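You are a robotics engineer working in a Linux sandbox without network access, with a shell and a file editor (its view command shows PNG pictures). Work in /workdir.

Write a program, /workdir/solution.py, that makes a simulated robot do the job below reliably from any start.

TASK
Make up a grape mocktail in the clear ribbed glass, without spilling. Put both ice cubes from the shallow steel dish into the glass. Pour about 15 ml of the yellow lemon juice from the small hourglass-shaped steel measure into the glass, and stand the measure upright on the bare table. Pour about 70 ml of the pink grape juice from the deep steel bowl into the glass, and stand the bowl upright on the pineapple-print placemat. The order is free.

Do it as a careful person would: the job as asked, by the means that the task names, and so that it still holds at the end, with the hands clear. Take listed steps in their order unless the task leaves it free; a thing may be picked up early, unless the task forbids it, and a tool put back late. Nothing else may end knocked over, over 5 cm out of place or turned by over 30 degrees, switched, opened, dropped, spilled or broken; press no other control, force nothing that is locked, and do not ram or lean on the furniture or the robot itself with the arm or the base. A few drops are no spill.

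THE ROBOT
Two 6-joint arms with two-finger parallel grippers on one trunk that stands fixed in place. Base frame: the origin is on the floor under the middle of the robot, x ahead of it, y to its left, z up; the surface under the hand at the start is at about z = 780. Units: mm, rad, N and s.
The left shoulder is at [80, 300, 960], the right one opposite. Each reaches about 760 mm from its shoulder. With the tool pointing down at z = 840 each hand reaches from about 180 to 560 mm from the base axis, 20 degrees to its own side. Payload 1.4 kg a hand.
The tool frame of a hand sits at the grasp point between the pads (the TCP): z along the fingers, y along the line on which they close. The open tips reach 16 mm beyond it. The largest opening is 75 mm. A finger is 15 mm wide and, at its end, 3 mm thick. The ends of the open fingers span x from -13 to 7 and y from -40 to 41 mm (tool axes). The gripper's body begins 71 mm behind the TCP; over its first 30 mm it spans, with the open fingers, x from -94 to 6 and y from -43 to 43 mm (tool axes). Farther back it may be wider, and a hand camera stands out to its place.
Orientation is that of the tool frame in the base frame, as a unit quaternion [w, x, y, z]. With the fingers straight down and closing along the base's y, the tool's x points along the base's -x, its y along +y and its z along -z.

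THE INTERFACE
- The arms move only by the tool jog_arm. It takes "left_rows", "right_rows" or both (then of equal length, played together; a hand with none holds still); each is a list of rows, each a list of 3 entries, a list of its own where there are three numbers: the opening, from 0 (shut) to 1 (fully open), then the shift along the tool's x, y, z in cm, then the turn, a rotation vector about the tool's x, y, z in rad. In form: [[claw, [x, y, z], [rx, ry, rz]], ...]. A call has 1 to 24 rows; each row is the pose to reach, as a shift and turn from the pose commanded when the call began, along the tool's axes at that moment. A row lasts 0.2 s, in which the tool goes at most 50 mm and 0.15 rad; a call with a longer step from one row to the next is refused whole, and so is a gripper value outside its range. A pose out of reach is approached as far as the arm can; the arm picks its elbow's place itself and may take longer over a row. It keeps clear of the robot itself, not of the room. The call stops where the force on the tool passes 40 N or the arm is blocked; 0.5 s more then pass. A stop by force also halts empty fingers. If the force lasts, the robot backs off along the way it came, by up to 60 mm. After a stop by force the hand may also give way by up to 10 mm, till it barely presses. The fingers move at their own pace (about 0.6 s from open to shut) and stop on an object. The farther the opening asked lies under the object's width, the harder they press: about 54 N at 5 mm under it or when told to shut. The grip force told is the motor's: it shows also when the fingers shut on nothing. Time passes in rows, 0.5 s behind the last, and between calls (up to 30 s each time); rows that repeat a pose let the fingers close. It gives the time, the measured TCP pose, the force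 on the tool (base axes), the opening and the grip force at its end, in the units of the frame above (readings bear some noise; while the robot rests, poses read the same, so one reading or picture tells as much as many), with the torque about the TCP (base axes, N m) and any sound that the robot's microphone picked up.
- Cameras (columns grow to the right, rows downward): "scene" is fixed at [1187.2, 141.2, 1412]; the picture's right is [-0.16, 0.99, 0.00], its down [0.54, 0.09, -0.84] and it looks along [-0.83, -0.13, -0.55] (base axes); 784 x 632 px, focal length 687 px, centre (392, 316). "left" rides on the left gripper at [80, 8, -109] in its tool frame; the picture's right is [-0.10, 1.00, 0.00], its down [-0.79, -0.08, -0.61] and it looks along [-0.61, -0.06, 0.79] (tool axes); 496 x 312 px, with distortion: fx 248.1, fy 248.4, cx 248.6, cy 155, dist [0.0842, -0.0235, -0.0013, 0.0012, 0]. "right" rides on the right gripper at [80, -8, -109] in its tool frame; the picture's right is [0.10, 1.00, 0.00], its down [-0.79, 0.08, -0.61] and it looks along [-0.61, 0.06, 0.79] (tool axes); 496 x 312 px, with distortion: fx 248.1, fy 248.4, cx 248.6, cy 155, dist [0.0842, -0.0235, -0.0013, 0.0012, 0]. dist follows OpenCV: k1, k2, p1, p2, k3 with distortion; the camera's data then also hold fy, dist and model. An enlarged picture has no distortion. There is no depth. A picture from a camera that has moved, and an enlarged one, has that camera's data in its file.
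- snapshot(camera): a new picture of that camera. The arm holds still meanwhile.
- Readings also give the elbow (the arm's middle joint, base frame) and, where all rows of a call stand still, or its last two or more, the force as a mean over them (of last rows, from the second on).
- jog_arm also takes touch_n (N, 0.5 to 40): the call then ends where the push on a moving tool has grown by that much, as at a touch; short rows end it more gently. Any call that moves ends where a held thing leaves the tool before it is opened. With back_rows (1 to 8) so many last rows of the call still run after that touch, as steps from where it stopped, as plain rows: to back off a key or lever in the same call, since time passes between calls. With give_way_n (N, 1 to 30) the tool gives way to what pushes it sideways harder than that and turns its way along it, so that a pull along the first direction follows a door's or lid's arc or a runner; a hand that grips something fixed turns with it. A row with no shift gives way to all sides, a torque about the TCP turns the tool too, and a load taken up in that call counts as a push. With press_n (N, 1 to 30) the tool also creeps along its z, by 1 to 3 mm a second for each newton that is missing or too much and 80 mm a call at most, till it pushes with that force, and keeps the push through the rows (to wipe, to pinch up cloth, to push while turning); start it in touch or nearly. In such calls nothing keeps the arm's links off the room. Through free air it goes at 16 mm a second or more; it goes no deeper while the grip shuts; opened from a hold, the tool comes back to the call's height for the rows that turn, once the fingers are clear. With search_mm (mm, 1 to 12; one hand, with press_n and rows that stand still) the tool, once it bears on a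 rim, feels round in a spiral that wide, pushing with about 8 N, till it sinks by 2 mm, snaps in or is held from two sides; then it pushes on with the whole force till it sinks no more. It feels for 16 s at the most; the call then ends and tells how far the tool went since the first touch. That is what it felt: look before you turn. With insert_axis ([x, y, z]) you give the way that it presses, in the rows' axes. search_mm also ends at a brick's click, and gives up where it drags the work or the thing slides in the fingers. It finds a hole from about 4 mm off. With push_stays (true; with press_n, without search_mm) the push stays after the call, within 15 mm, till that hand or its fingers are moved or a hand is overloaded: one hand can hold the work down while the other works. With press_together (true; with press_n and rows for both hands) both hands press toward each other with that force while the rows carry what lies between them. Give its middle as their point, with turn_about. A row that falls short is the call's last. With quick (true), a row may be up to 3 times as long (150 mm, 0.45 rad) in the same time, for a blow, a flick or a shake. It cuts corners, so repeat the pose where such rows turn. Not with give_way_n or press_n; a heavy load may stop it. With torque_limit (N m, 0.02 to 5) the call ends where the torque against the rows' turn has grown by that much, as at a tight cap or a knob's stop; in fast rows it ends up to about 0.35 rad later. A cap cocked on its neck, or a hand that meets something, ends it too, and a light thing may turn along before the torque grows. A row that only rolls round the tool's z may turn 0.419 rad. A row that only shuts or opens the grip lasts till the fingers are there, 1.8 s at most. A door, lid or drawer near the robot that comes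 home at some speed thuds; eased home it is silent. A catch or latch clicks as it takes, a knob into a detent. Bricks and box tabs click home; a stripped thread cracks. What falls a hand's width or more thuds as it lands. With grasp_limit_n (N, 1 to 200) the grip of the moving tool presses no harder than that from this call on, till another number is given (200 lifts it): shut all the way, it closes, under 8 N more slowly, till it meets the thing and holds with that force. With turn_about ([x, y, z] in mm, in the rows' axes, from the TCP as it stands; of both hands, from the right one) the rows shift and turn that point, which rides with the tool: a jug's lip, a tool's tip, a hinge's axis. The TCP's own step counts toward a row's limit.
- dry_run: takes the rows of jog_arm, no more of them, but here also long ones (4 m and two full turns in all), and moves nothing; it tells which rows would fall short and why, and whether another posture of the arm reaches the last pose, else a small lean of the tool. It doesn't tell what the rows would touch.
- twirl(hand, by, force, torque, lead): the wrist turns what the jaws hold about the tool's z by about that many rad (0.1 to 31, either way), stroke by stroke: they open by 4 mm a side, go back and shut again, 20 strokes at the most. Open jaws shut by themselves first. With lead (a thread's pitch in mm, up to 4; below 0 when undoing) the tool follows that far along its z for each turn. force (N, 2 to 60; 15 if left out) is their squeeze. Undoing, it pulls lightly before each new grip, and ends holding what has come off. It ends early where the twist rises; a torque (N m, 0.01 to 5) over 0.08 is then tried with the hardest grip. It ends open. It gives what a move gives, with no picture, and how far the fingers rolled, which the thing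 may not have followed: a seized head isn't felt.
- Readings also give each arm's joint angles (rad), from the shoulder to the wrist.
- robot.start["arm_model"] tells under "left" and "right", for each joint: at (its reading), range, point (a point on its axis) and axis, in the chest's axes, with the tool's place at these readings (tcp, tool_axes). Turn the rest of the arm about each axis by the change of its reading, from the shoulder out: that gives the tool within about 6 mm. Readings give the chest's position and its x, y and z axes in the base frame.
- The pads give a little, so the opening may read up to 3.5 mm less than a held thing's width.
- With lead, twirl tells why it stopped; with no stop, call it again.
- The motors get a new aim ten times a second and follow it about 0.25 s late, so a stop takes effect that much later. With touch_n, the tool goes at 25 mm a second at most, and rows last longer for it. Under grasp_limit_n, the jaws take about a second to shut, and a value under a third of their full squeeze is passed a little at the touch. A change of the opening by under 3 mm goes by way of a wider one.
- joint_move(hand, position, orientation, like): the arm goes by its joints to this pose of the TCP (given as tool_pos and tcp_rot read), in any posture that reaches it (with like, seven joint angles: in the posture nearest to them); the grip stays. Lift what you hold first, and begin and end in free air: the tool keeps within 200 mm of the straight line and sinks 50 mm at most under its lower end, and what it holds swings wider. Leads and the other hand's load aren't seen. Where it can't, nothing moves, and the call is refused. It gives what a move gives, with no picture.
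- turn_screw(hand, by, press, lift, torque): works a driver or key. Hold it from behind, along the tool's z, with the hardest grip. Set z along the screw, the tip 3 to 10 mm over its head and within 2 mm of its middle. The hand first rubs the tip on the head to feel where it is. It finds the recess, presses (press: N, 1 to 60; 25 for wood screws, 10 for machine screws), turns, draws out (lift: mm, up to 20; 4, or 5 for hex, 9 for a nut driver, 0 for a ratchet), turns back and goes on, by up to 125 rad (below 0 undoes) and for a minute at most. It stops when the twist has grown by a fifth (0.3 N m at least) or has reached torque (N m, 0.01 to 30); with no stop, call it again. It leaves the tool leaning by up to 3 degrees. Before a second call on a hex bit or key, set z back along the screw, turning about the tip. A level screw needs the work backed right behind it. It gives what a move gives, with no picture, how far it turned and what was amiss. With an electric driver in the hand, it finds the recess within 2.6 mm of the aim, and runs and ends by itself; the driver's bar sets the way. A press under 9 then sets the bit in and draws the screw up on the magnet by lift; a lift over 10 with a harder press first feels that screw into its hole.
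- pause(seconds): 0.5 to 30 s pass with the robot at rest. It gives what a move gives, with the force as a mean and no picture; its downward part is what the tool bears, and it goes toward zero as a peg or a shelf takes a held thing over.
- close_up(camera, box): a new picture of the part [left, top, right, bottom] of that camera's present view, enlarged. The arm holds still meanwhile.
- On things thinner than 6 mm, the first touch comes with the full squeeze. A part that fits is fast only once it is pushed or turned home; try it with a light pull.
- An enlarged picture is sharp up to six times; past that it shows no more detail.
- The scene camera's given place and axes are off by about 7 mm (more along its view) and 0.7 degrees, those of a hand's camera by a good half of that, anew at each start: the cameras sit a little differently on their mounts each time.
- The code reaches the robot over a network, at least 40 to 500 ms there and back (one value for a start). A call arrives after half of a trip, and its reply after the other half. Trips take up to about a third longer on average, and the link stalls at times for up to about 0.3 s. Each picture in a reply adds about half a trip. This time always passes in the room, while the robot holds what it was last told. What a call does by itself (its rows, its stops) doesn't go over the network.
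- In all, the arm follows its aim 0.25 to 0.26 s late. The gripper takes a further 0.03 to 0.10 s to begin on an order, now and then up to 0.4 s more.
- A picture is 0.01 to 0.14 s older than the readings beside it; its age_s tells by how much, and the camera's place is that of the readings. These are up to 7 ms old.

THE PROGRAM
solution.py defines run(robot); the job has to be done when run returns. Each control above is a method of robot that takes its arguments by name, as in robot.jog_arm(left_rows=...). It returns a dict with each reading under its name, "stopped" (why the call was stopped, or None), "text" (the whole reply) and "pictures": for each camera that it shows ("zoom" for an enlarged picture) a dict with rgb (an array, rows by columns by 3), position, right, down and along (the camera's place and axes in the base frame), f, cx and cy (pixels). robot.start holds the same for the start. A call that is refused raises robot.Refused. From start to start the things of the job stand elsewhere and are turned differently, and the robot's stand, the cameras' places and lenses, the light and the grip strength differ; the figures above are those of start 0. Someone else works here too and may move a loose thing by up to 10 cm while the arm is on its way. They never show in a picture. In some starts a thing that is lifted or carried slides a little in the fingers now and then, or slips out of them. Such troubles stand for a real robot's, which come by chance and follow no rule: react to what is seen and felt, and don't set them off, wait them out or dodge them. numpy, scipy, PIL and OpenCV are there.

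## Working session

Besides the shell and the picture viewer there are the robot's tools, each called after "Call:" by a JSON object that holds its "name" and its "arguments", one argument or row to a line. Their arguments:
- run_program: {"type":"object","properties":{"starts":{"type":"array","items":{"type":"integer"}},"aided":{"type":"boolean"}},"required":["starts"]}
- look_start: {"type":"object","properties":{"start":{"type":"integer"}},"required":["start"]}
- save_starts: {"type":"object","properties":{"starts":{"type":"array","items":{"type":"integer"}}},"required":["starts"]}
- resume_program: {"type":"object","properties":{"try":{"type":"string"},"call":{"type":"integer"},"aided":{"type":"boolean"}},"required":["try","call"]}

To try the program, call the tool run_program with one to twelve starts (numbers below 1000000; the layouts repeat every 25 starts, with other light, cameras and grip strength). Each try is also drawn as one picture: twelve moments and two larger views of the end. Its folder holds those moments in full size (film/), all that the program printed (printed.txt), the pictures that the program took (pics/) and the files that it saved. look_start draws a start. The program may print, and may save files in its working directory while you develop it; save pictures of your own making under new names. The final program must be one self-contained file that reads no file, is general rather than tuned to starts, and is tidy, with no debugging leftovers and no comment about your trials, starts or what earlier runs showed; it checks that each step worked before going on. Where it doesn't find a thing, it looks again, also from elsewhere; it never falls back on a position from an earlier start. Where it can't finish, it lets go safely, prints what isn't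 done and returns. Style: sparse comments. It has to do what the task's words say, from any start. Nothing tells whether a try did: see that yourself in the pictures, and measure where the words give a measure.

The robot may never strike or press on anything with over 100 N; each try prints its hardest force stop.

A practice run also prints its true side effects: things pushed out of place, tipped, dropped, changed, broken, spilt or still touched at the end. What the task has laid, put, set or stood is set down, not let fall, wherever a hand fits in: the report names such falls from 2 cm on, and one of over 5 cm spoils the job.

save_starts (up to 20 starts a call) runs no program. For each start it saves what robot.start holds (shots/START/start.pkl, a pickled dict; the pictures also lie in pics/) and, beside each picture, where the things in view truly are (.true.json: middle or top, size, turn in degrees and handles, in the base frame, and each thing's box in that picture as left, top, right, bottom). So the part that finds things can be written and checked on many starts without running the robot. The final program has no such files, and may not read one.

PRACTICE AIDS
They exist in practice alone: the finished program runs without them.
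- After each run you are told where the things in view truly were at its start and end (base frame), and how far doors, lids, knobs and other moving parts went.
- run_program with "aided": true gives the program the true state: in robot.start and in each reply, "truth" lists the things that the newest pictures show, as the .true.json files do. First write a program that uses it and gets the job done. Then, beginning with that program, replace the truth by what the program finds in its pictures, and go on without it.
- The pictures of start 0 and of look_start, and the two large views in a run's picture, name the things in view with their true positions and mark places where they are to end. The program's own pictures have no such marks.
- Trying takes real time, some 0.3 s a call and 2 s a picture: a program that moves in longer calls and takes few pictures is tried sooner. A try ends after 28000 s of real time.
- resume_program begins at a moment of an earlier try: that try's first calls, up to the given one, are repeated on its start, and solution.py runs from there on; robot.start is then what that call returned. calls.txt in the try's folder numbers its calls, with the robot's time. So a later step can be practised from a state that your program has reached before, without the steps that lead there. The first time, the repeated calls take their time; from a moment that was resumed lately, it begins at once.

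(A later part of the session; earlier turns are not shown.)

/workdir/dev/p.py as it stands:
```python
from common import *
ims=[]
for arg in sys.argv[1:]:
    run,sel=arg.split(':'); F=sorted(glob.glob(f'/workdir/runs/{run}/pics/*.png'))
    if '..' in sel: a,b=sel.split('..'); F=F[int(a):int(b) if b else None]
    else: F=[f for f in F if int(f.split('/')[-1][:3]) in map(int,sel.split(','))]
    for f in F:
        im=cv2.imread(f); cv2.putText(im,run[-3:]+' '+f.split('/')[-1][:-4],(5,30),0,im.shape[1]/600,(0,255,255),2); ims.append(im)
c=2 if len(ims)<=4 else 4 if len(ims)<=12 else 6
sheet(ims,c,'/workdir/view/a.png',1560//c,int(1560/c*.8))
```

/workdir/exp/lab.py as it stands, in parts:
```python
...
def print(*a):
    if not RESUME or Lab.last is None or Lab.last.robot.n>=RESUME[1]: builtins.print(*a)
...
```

View /workdir/view/c.png

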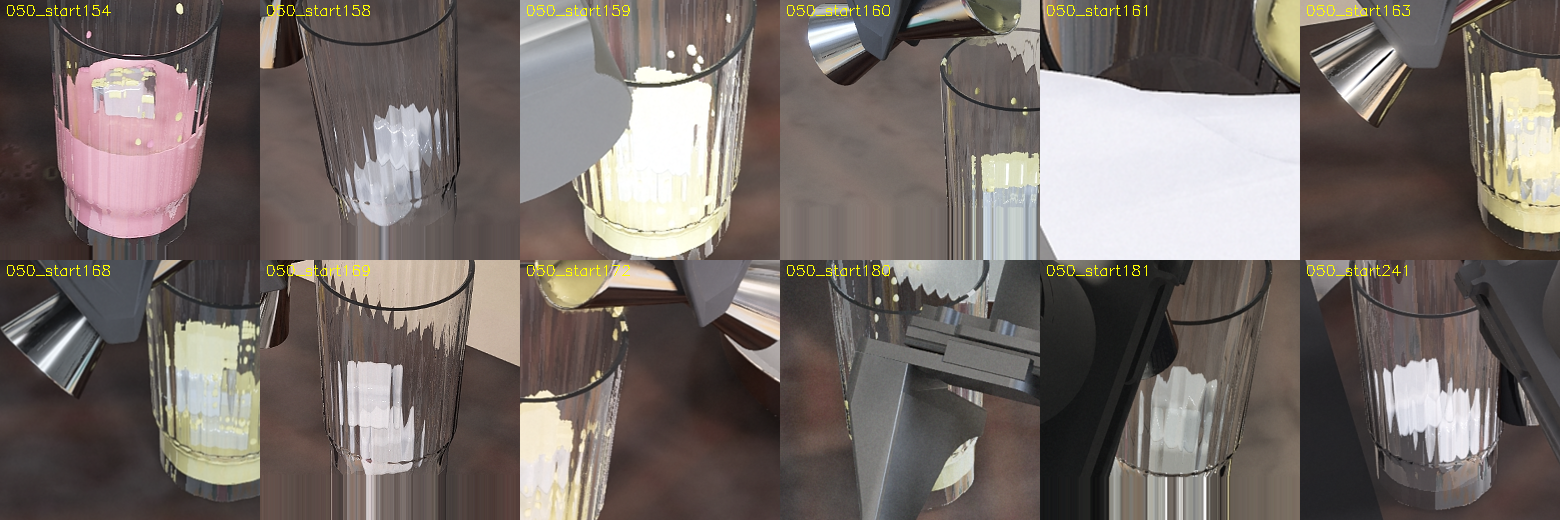

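View /workdir/view/b.png

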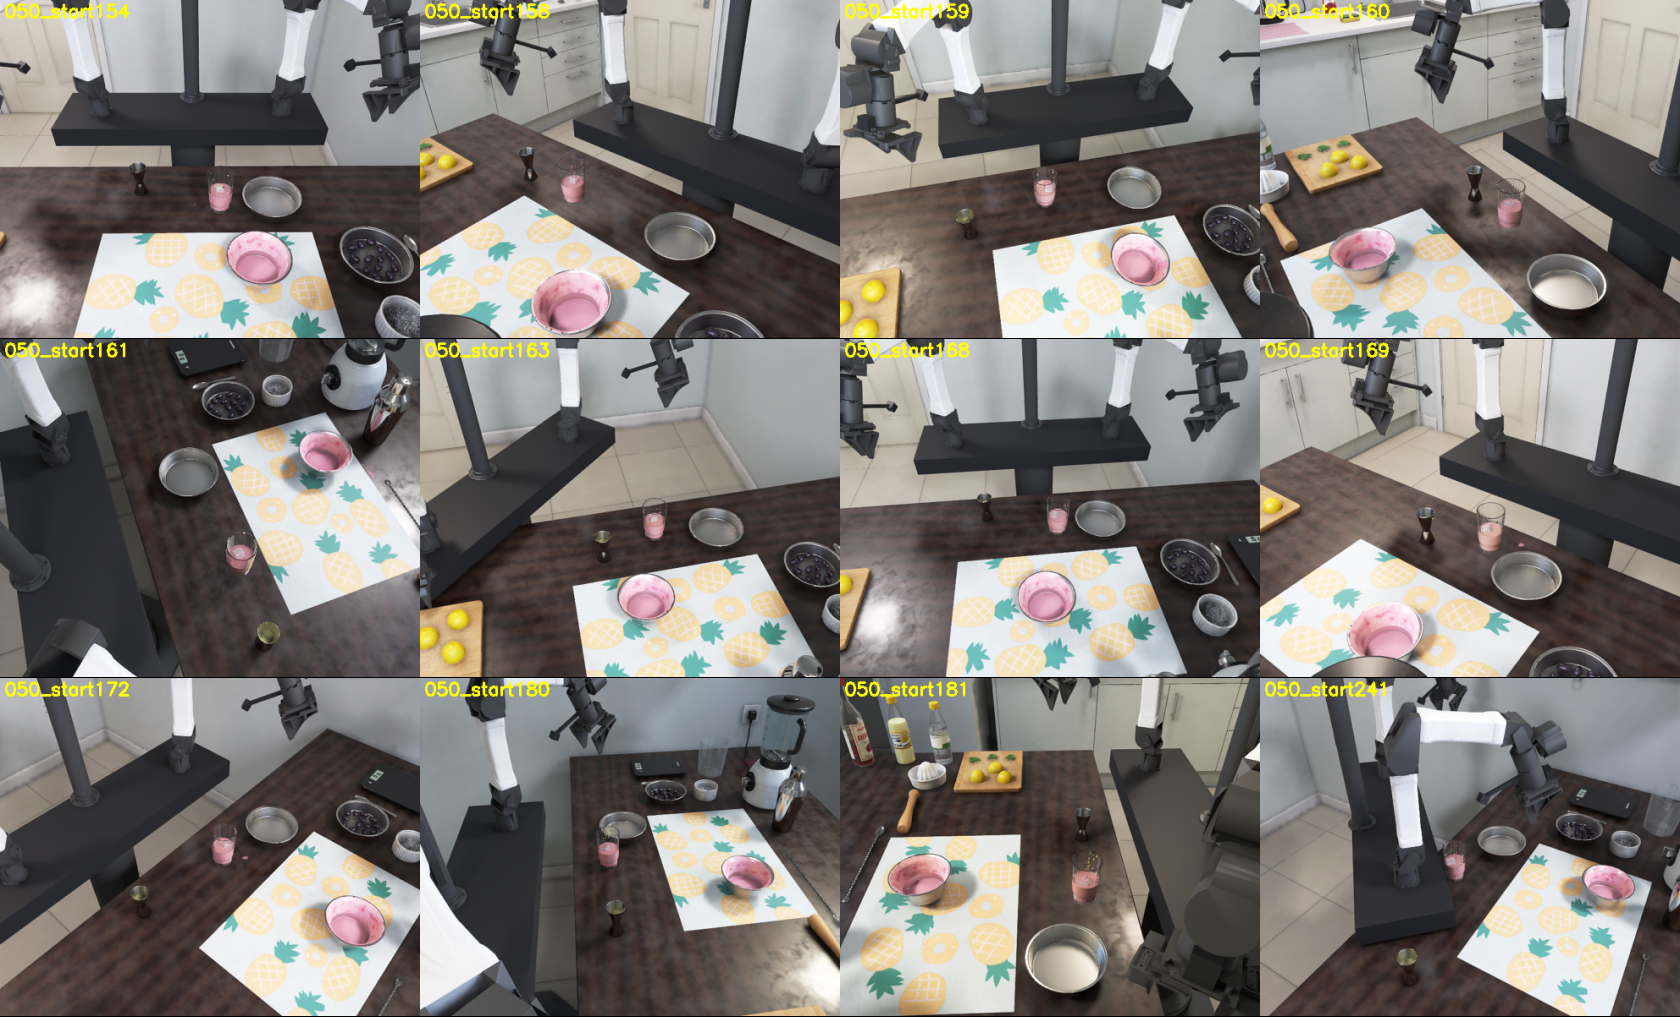

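View /workdir/view/a.png

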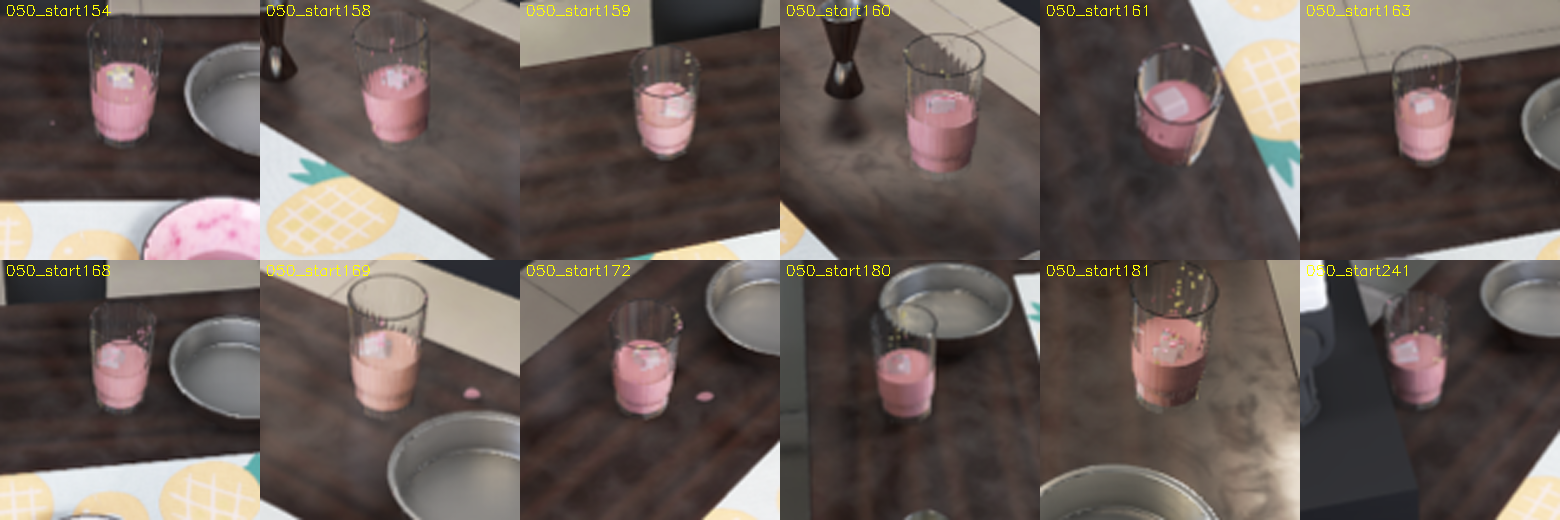

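```bash
cd /workdir/runs; cut -c1-150 050_start161/calls.txt | sed -n '1,3p;255,430p' | awk '{printf "%s | ", $0} NR%4==0{print ""}' | cut -c1-400 | head -60; ls 050_start161 050_start161/film
```

```text
1 1.9 s jog_arm | 2 3.1 s jog_arm | 3 4.6 s jog_arm | 255 542.9 s jog_arm | 
256 545.6 s jog_arm | 257 547.4 s jog_arm | 258 547.7 s close_up | 259 548.2 s close_up | 
260 548.8 s close_up | 261 549.3 s close_up | 262 553.3 s jog_arm | 263 558.3 s jog_arm | 
264 558.6 s close_up | 265 561.1 s jog_arm | 266 561.4 s close_up | 267 563.2 s jog_arm | 
268 564.2 s jog_arm | 269 565.1 s jog_arm | 270 566.1 s jog_arm | 271 567.0 s jog_arm | 
272 569.2 s jog_arm | 273 570.1 s jog_arm | 274 571.1 s jog_arm | 275 572.1 s jog_arm | 
276 573.0 s jog_arm | 277 573.3 s close_up | 278 574.9 s jog_arm | 279 576.9 s jog_arm | 
280 579.8 s jog_arm | 281 580.8 s joint_move | 282 581.9 s jog_arm | 283 583.3 s jog_arm | 
284 583.6 s close_up | 285 584.1 s close_up | 286 587.0 s jog_arm | 287 587.3 s close_up | 
288 587.8 s close_up | 289 588.3 s close_up | 290 588.8 s close_up | 291 592.4 s jog_arm | 
292 598.7 s jog_arm | 293 599.0 s close_up | 294 599.5 s close_up | 295 602.0 s jog_arm | 
296 602.2 s close_up | 297 602.7 s close_up | 298 604.5 s jog_arm | 299 605.5 s jog_arm | 
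300 607.6 s jog_arm | 301 608.6 s jog_arm | 302 608.9 s close_up | 303 610.5 s jog_arm | 
304 612.4 s jog_arm | 305 615.1 s jog_arm | 306 618.9 s jog_arm | 307 622.7 s jog_arm | 
308 623.0 s close_up | 309 623.5 s close_up | 310 624.1 s close_up | 311 624.5 s close_up | 
312 628.2 s jog_arm | 313 631.6 s jog_arm | 314 631.9 s close_up | 315 632.3 s close_up | 
316 633.8 s close_up | 317 635.3 s jog_arm | 318 636.3 s jog_arm | 319 639.5 s jog_arm | 
320 642.2 s jog_arm | 321 642.5 s close_up | 322 642.9 s close_up | 323 646.8 s jog_arm | 
324 649.6 s jog_arm | 325 652.8 s jog_arm | 326 656.4 s jog_arm | 327 660.0 s jog_arm | 
328 660.2 s close_up | 329 663.0 s jog_arm | 330 663.3 s close_up | 331 663.7 s close_up | 
332 666.7 s jog_arm | 333 667.6 s jog_arm | 334 669.2 s jog_arm | 335 670.4 s jog_arm | 
336 672.1 s jog_arm | 337 674.5 s jog_arm | 338 676.5 s jog_arm | 339 676.8 s close_up | 
340 677.4 s close_up | 341 682.0 s jog_arm | 342 682.3 s close_up | 343 682.9 s close_up | 
344 687.2 s jog_arm | 345 687.6 s close_up | 346 692.1 s jog_arm | 347 695.5 s jog_arm | 
348 699.0 s jog_arm | 349 699.2 s close_up | 350 701.7 s jog_arm | 351 703.5 s jog_arm | 
352 704.4 s jog_arm | 353 704.7 s close_up | 354 706.3 s jog_arm | 355 708.0 s jog_arm | 
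356 709.0 s jog_arm | 357 710.0 s jog_arm | 358 710.9 s jog_arm | 359 713.0 s jog_arm | 
360 715.4 s jog_arm | 361 717.8 s jog_arm | 362 722.2 s jog_arm | 363 722.4 s close_up | 
364 722.8 s close_up | 365 723.3 s close_up | 366 723.8 s close_up | 367 724.3 s close_up | 
368 724.8 s close_up | 369 725.2 s close_up | 370 726.9 s jog_arm | 371 727.8 s jog_arm | 
372 728.8 s jog_arm | 373 730.7 s jog_arm | 374 731.0 s close_up | 375 732.3 s jog_arm | 
376 733.9 s jog_arm | 377 736.2 s jog_arm | 378 736.5 s close_up | 379 736.9 s close_up | 
380 737.4 s close_up | 381 741.2 s jog_arm | 382 745.2 s jog_arm | 383 745.5 s close_up | 
384 749.8 s jog_arm | 385 755.3 s jog_arm | 386 755.6 s close_up | 387 756.1 s close_up | 
388 756.6 s close_up | 389 759.0 s jog_arm | 390 760.8 s jog_arm | 391 761.7 s jog_arm | 
392 765.7 s jog_arm | 393 766.0 s close_up | 394 769.9 s jog_arm | 395 771.4 s jog_arm | 
396 773.1 s jog_arm | 397 774.1 s jog_arm | 398 775.0 s jog_arm | 399 776.0 s jog_arm | 
400 777.0 s jog_arm | 401 778.9 s jog_arm | 402 781.3 s jog_arm | 403 783.4 s jog_arm | 
404 788.4 s jog_arm | 405 788.7 s close_up | 406 789.1 s close_up | 407 789.6 s close_up | 
408 790.1 s close_up | 409 790.5 s close_up | 410 791.0 s close_up | 411 791.5 s close_up | 
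412 793.1 s jog_arm | 413 795.1 s jog_arm | 414 796.1 s jog_arm | 415 796.4 s close_up | 
416 797.7 s jog_arm | 417 799.0 s jog_arm | 418 801.4 s jog_arm | 419 801.6 s close_up | 
420 802.1 s close_up | 421 802.5 s close_up | 422 806.4 s jog_arm | 423 810.4 s jog_arm | 
424 810.6 s close_up | 425 811.2 s close_up | 426 811.7 s close_up | 427 815.7 s jog_arm | 
050_start161:
calls.txt
film
film.png
pics
printed.txt
solution.py

050_start161/film:
00_0s.png
01_37s.png
02_77s.png
03_106s.png
04_132s.png
05_183s.png
06_264s.png
07_372s.png
08_521s.png
09_610s.png
10_713s.png
11_816s.png
```

```bash
cd /workdir/dev; python p.py 050_start169:-16..-4 050_start172:-16..-4
```

```text
(no output)
```

View /workdir/view/a.png

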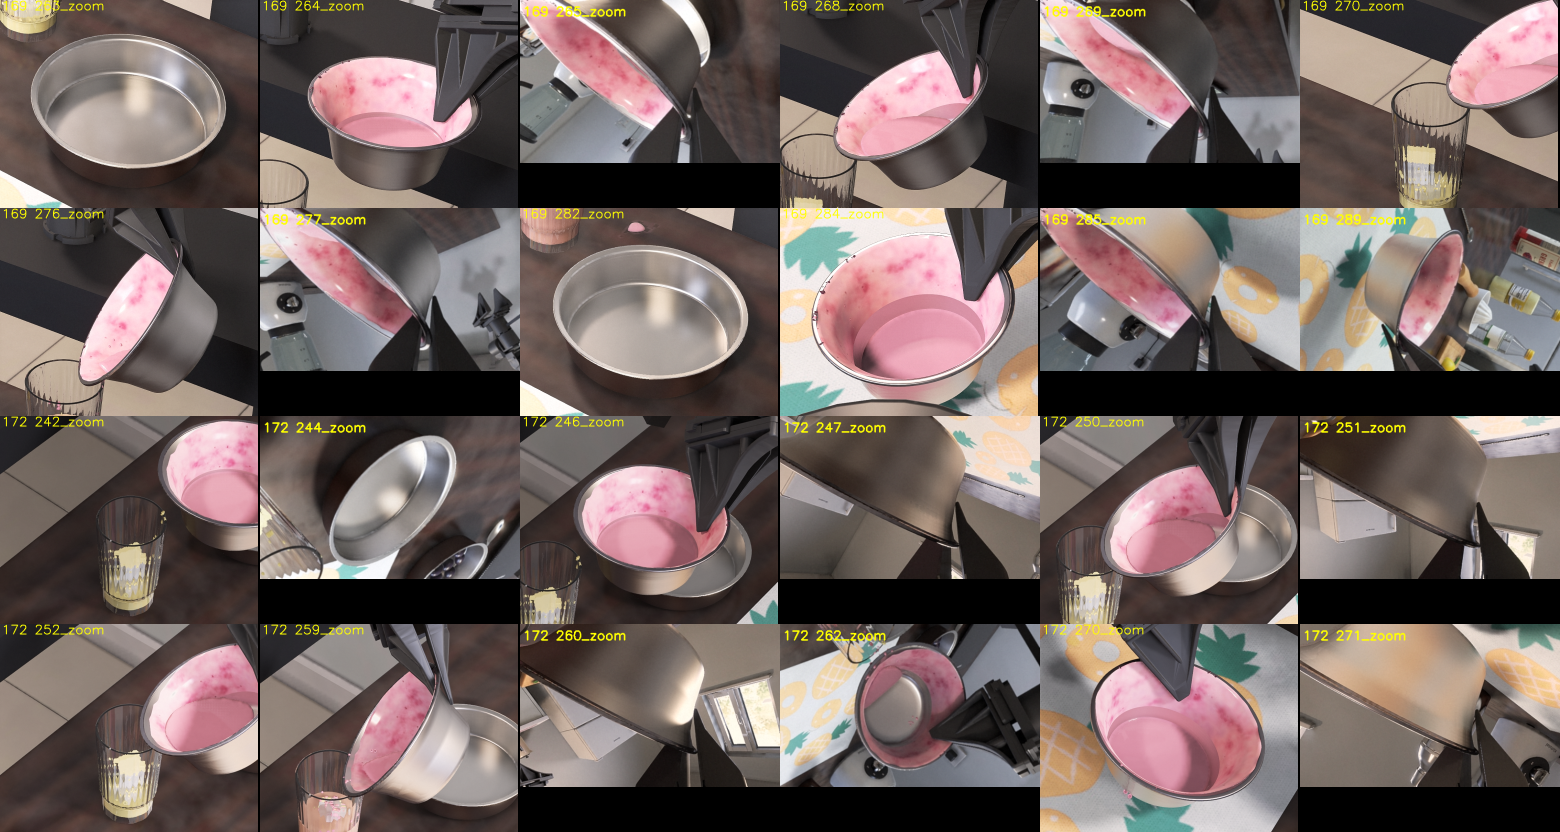

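```bash
cd /workdir; cmp solution.py dev/solution_049.py && cmp solution.py runs/050_start161/solution.py && echo same; cd dev; ls ../runs/050_start161/pics | grep png | tr '\n' ' ' | sed 's/.png//g' | cut -c700-; python p.py 050_start161:-72..-36; cp ../view/a.png ../view/c.png; python p.py 050_start161:-36..
```

```text
same
230_zoom 234_zoom 235_zoom 246_zoom 247_zoom 252_zoom 253_zoom 255_zoom 261_zoom 262_zoom 270_zoom 271_zoom 272_zoom 273_zoom 276_zoom 277_zoom 278_zoom 284_zoom 289_zoom 291_zoom 298_zoom 299_zoom 300_zoom 302_zoom 305_zoom 307_zoom 318_zoom 326_zoom 327_zoom 329_zoom 330_zoom 331_zoom 332_zoom 335_zoom 336_zoom 338_zoom 339_zoom 344_zoom 351_zoom 352_zoom 353_zoom 354_zoom 357_zoom 358_zoom 359_zoom 364_zoom 365_zoom 372_zoom 374_zoom 375_zoom 383_zoom 385_zoom 387_zoom 388_zoom 390_zoom 394_zoom 398_zoom 409_zoom 410_zoom 411_zoom 412_zoom 413_zoom 414_zoom 415_zoom 420_zoom 424_zoom 425_zoom 426_zoom 429_zoom 433_zoom 434_zoom 435_zoom 440_zoom 452_zoom 453_zoom 454_zoom 455_zoom 456_zoom 457_zoom 458_zoom 463_zoom 467_zoom 468_zoom 469_zoom 472_zoom 473_zoom 474_zoom 
```

View /workdir/view/c.png

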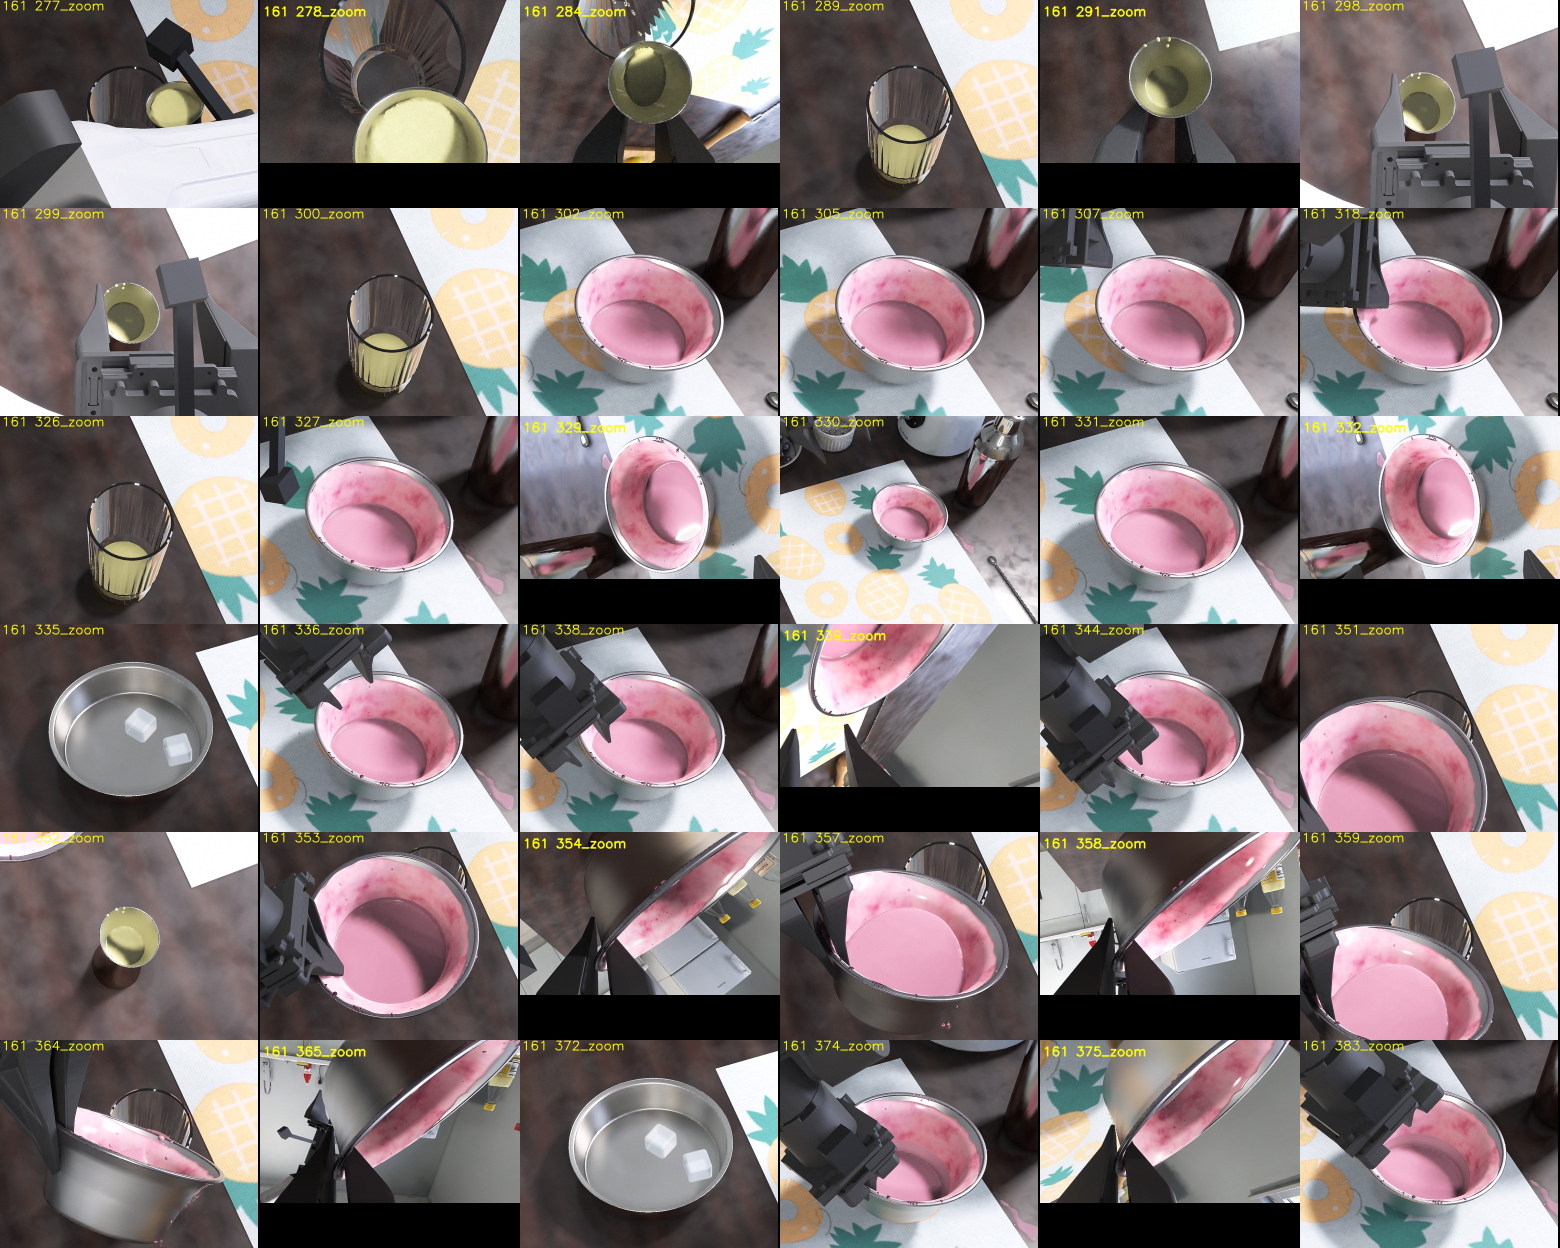

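View /workdir/view/a.png

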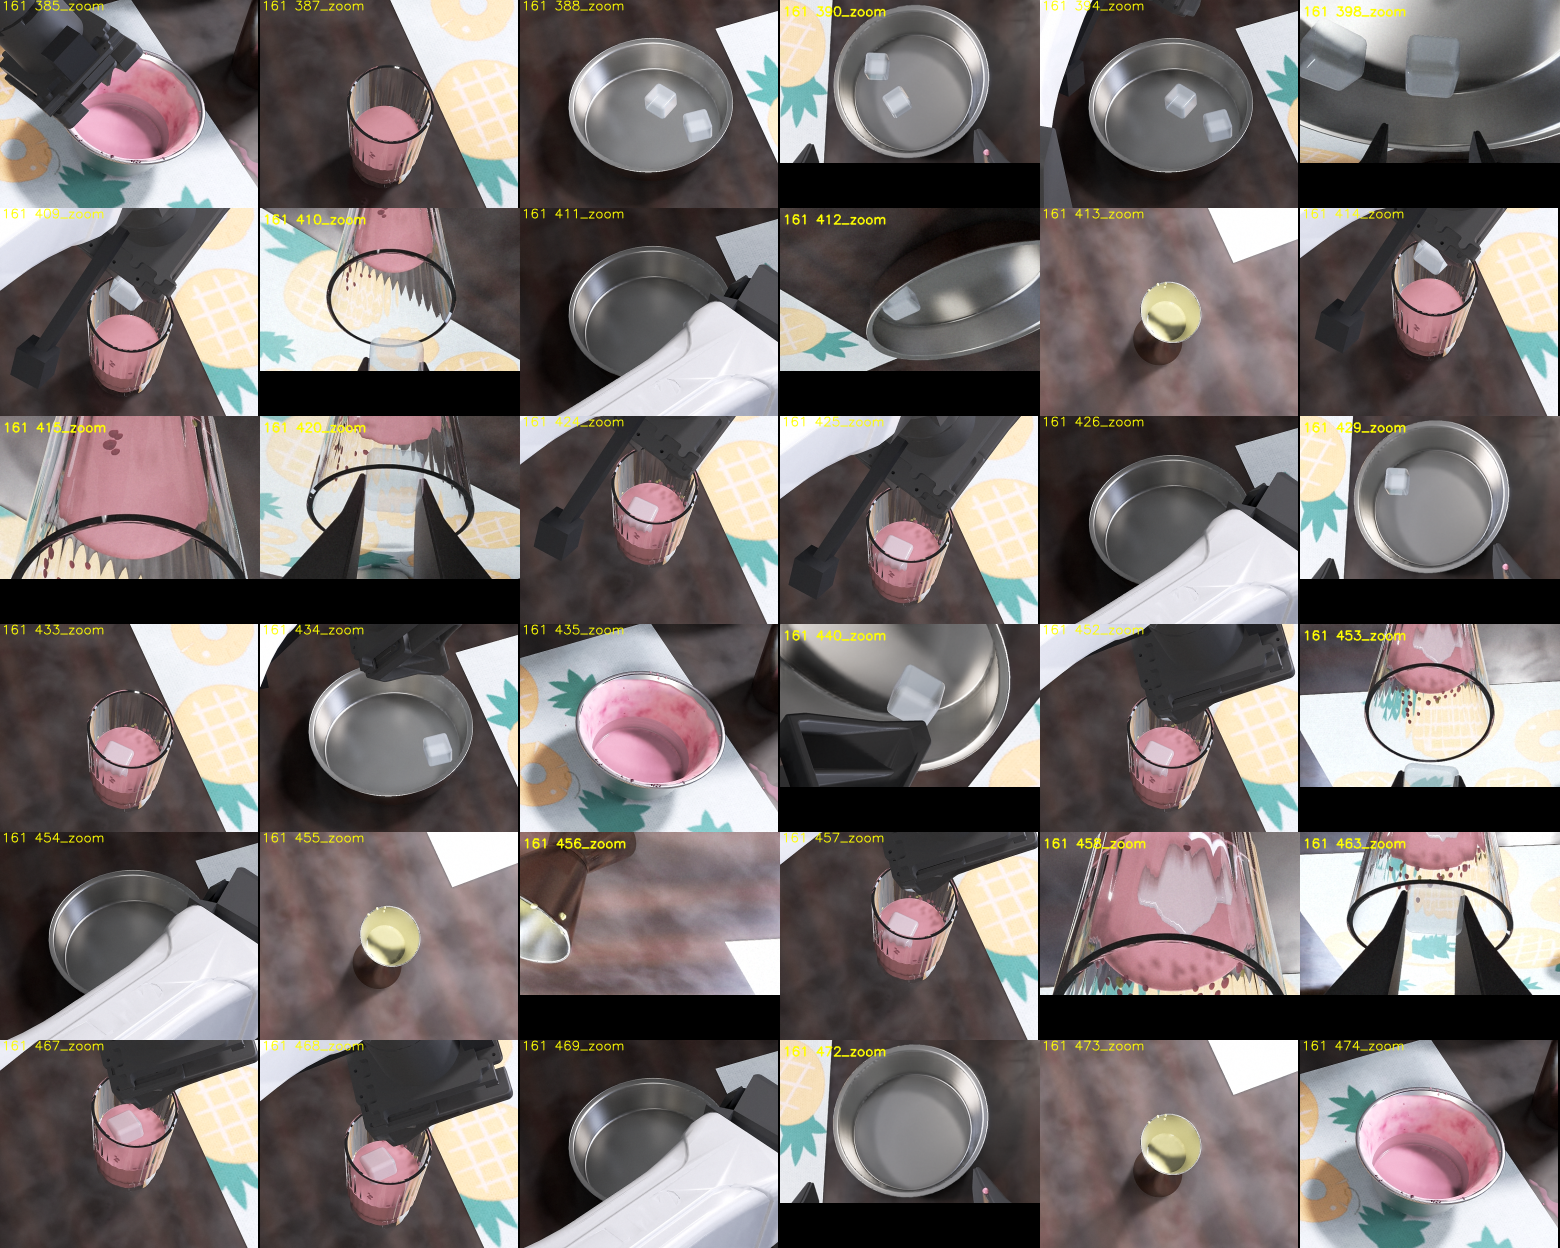

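```bash
cd /workdir/dev; ls ../runs/050_start161/pics | grep png | tr '\n' ' ' | sed 's/.png//g' | cut -c1-720; echo; python p.py 050_start161:-126..-78; python - <<'E'
import cv2
im=cv2.imread('/workdir/runs/050_start161/film/11_816s.png'); print(im.shape)
a=cv2.imread('/workdir/runs/050_start161/pics/329_zoom.png'); print(a.shape)
b=cv2.imread('/workdir/runs/050_start161/pics/344_zoom.png')
H=600
cv2.imwrite('/workdir/view/b.png',cv2.hconcat([cv2.resize(i,(int(i.shape[1]*H/i.shape[0]),H)) for i in (im,b)]))
E
cut -c1-150 ../runs/050_start161/calls.txt | sed -n '60,215p' | awk '{printf "%s | ", $0} NR%8==0{print ""}'
```

```text
000_left 000_right 000_scene 004_scene 008_scene 009_zoom 012_zoom 015_right 019_right 021_right 024_right 027_right 029_right 032_right 037_zoom 040_left 044_left 048_left 051_left 054_left 056_left 059_left 062_scene 063_zoom 066_zoom 067_scene 068_zoom 072_zoom 073_scene 074_zoom 078_zoom 079_scene 080_zoom 084_zoom 085_zoom 086_zoom 088_zoom 095_zoom 099_zoom 102_zoom 103_zoom 108_zoom 113_zoom 117_zoom 120_zoom 121_zoom 125_zoom 130_zoom 137_zoom 139_zoom 140_zoom 145_zoom 150_zoom 154_zoom 156_zoom 157_zoom 162_zoom 167_zoom 171_zoom 173_zoom 174_zoom 179_zoom 184_zoom 188_zoom 201_zoom 202_zoom 206_zoom 210_zoom 211_zoom 212_zoom 215_zoom 216_zoom 218_zoom 220_zoom 221_zoom 225_zoom 230_zoom 234_zoom 235

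(400, 640, 3)
(312, 496, 3)
60 141.1 s close_up | 61 141.5 s snapshot | 62 144.6 s close_up | 63 146.9 s jog_arm | 64 151.0 s jog_arm | 65 151.3 s close_up | 66 151.8 s close_up | 67 152.3 s close_up | 
68 156.5 s jog_arm | 69 156.8 s close_up | 70 161.3 s jog_arm | 71 165.1 s jog_arm | 72 168.6 s jog_arm | 73 171.9 s jog_arm | 74 172.2 s close_up | 75 174.7 s jog_arm | 
76 176.4 s jog_arm | 77 180.2 s jog_arm | 78 180.6 s close_up | 79 183.2 s jog_arm | 80 183.4 s close_up | 81 184.0 s close_up | 82 187.7 s jog_arm | 83 191.1 s jog_arm | 
84 194.3 s jog_arm | 85 194.7 s close_up | 86 200.8 s jog_arm | 87 204.2 s jog_arm | 88 207.6 s jog_arm | 89 207.8 s close_up | 90 210.3 s jog_arm | 91 212.1 s jog_arm | 
92 215.8 s jog_arm | 93 216.1 s close_up | 94 218.7 s jog_arm | 95 219.0 s close_up | 96 219.5 s close_up | 97 223.2 s jog_arm | 98 226.5 s jog_arm | 99 229.7 s jog_arm | 
100 230.0 s close_up | 101 236.1 s jog_arm | 102 239.5 s jog_arm | 103 242.8 s jog_arm | 104 243.1 s close_up | 105 245.6 s jog_arm | 106 247.4 s jog_arm | 107 248.3 s jog_arm | 
108 249.3 s jog_arm | 109 253.1 s jog_arm | 110 253.4 s close_up | 111 256.0 s jog_arm | 112 256.3 s close_up | 113 256.8 s close_up | 114 260.4 s jog_arm | 115 263.8 s jog_arm | 
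116 267.0 s jog_arm | 117 267.3 s close_up | 118 273.3 s jog_arm | 119 276.7 s jog_arm | 120 280.1 s jog_arm | 121 280.4 s close_up | 122 282.8 s jog_arm | 123 284.6 s jog_arm | 
124 288.3 s jog_arm | 125 288.6 s close_up | 126 291.2 s jog_arm | 127 291.4 s close_up | 128 291.9 s close_up | 129 295.6 s jog_arm | 130 299.0 s jog_arm | 131 302.1 s jog_arm | 
132 302.4 s close_up | 133 308.5 s jog_arm | 134 311.9 s jog_arm | 135 315.3 s jog_arm | 136 315.6 s close_up | 137 318.0 s jog_arm | 138 319.7 s jog_arm | 139 323.5 s jog_arm | 
140 323.8 s close_up | 141 326.3 s jog_arm | 142 326.6 s close_up | 143 327.1 s close_up | 144 330.8 s jog_arm | 145 334.1 s jog_arm | 146 337.3 s jog_arm | 147 337.6 s close_up | 
148 343.6 s jog_arm | 149 347.1 s jog_arm | 150 350.4 s jog_arm | 151 350.7 s close_up | 152 353.1 s jog_arm | 153 354.8 s jog_arm | 154 358.2 s jog_arm | 155 358.5 s close_up | 
156 361.9 s jog_arm | 157 363.2 s jog_arm | 158 365.0 s jog_arm | 159 365.9 s jog_arm | 160 366.9 s jog_arm | 161 368.8 s jog_arm | 162 371.8 s jog_arm | 163 372.7 s joint_move | 
164 373.9 s jog_arm | 165 375.2 s jog_arm | 166 377.4 s jog_arm | 167 377.7 s close_up | 168 378.2 s close_up | 169 381.8 s jog_arm | 170 385.2 s jog_arm | 171 389.2 s jog_arm | 
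172 389.5 s close_up | 173 394.1 s jog_arm | 174 399.5 s jog_arm | 175 399.8 s close_up | 176 400.3 s close_up | 177 400.7 s close_up | 178 403.1 s jog_arm | 179 404.9 s jog_arm | 
180 405.2 s close_up | 181 405.6 s close_up | 182 408.4 s jog_arm | 183 408.7 s close_up | 184 411.3 s jog_arm | 185 411.6 s close_up | 186 412.1 s close_up | 187 417.8 s jog_arm | 
188 422.6 s jog_arm | 189 422.9 s close_up | 190 426.9 s jog_arm | 191 430.3 s jog_arm | 192 433.7 s jog_arm | 193 437.3 s jog_arm | 194 437.5 s close_up | 195 439.9 s jog_arm | 
196 441.7 s jog_arm | 197 442.0 s close_up | 198 442.4 s close_up | 199 444.1 s jog_arm | 200 445.8 s jog_arm | 201 446.8 s jog_arm | 202 447.7 s jog_arm | 203 449.7 s jog_arm | 
204 452.5 s jog_arm | 205 453.4 s joint_move | 206 454.6 s jog_arm | 207 455.9 s jog_arm | 208 458.1 s jog_arm | 209 458.4 s close_up | 210 458.9 s close_up | 211 462.5 s jog_arm | 
212 465.9 s jog_arm | 213 469.9 s jog_arm | 214 470.1 s close_up | 215 470.6 s close_up | 
```

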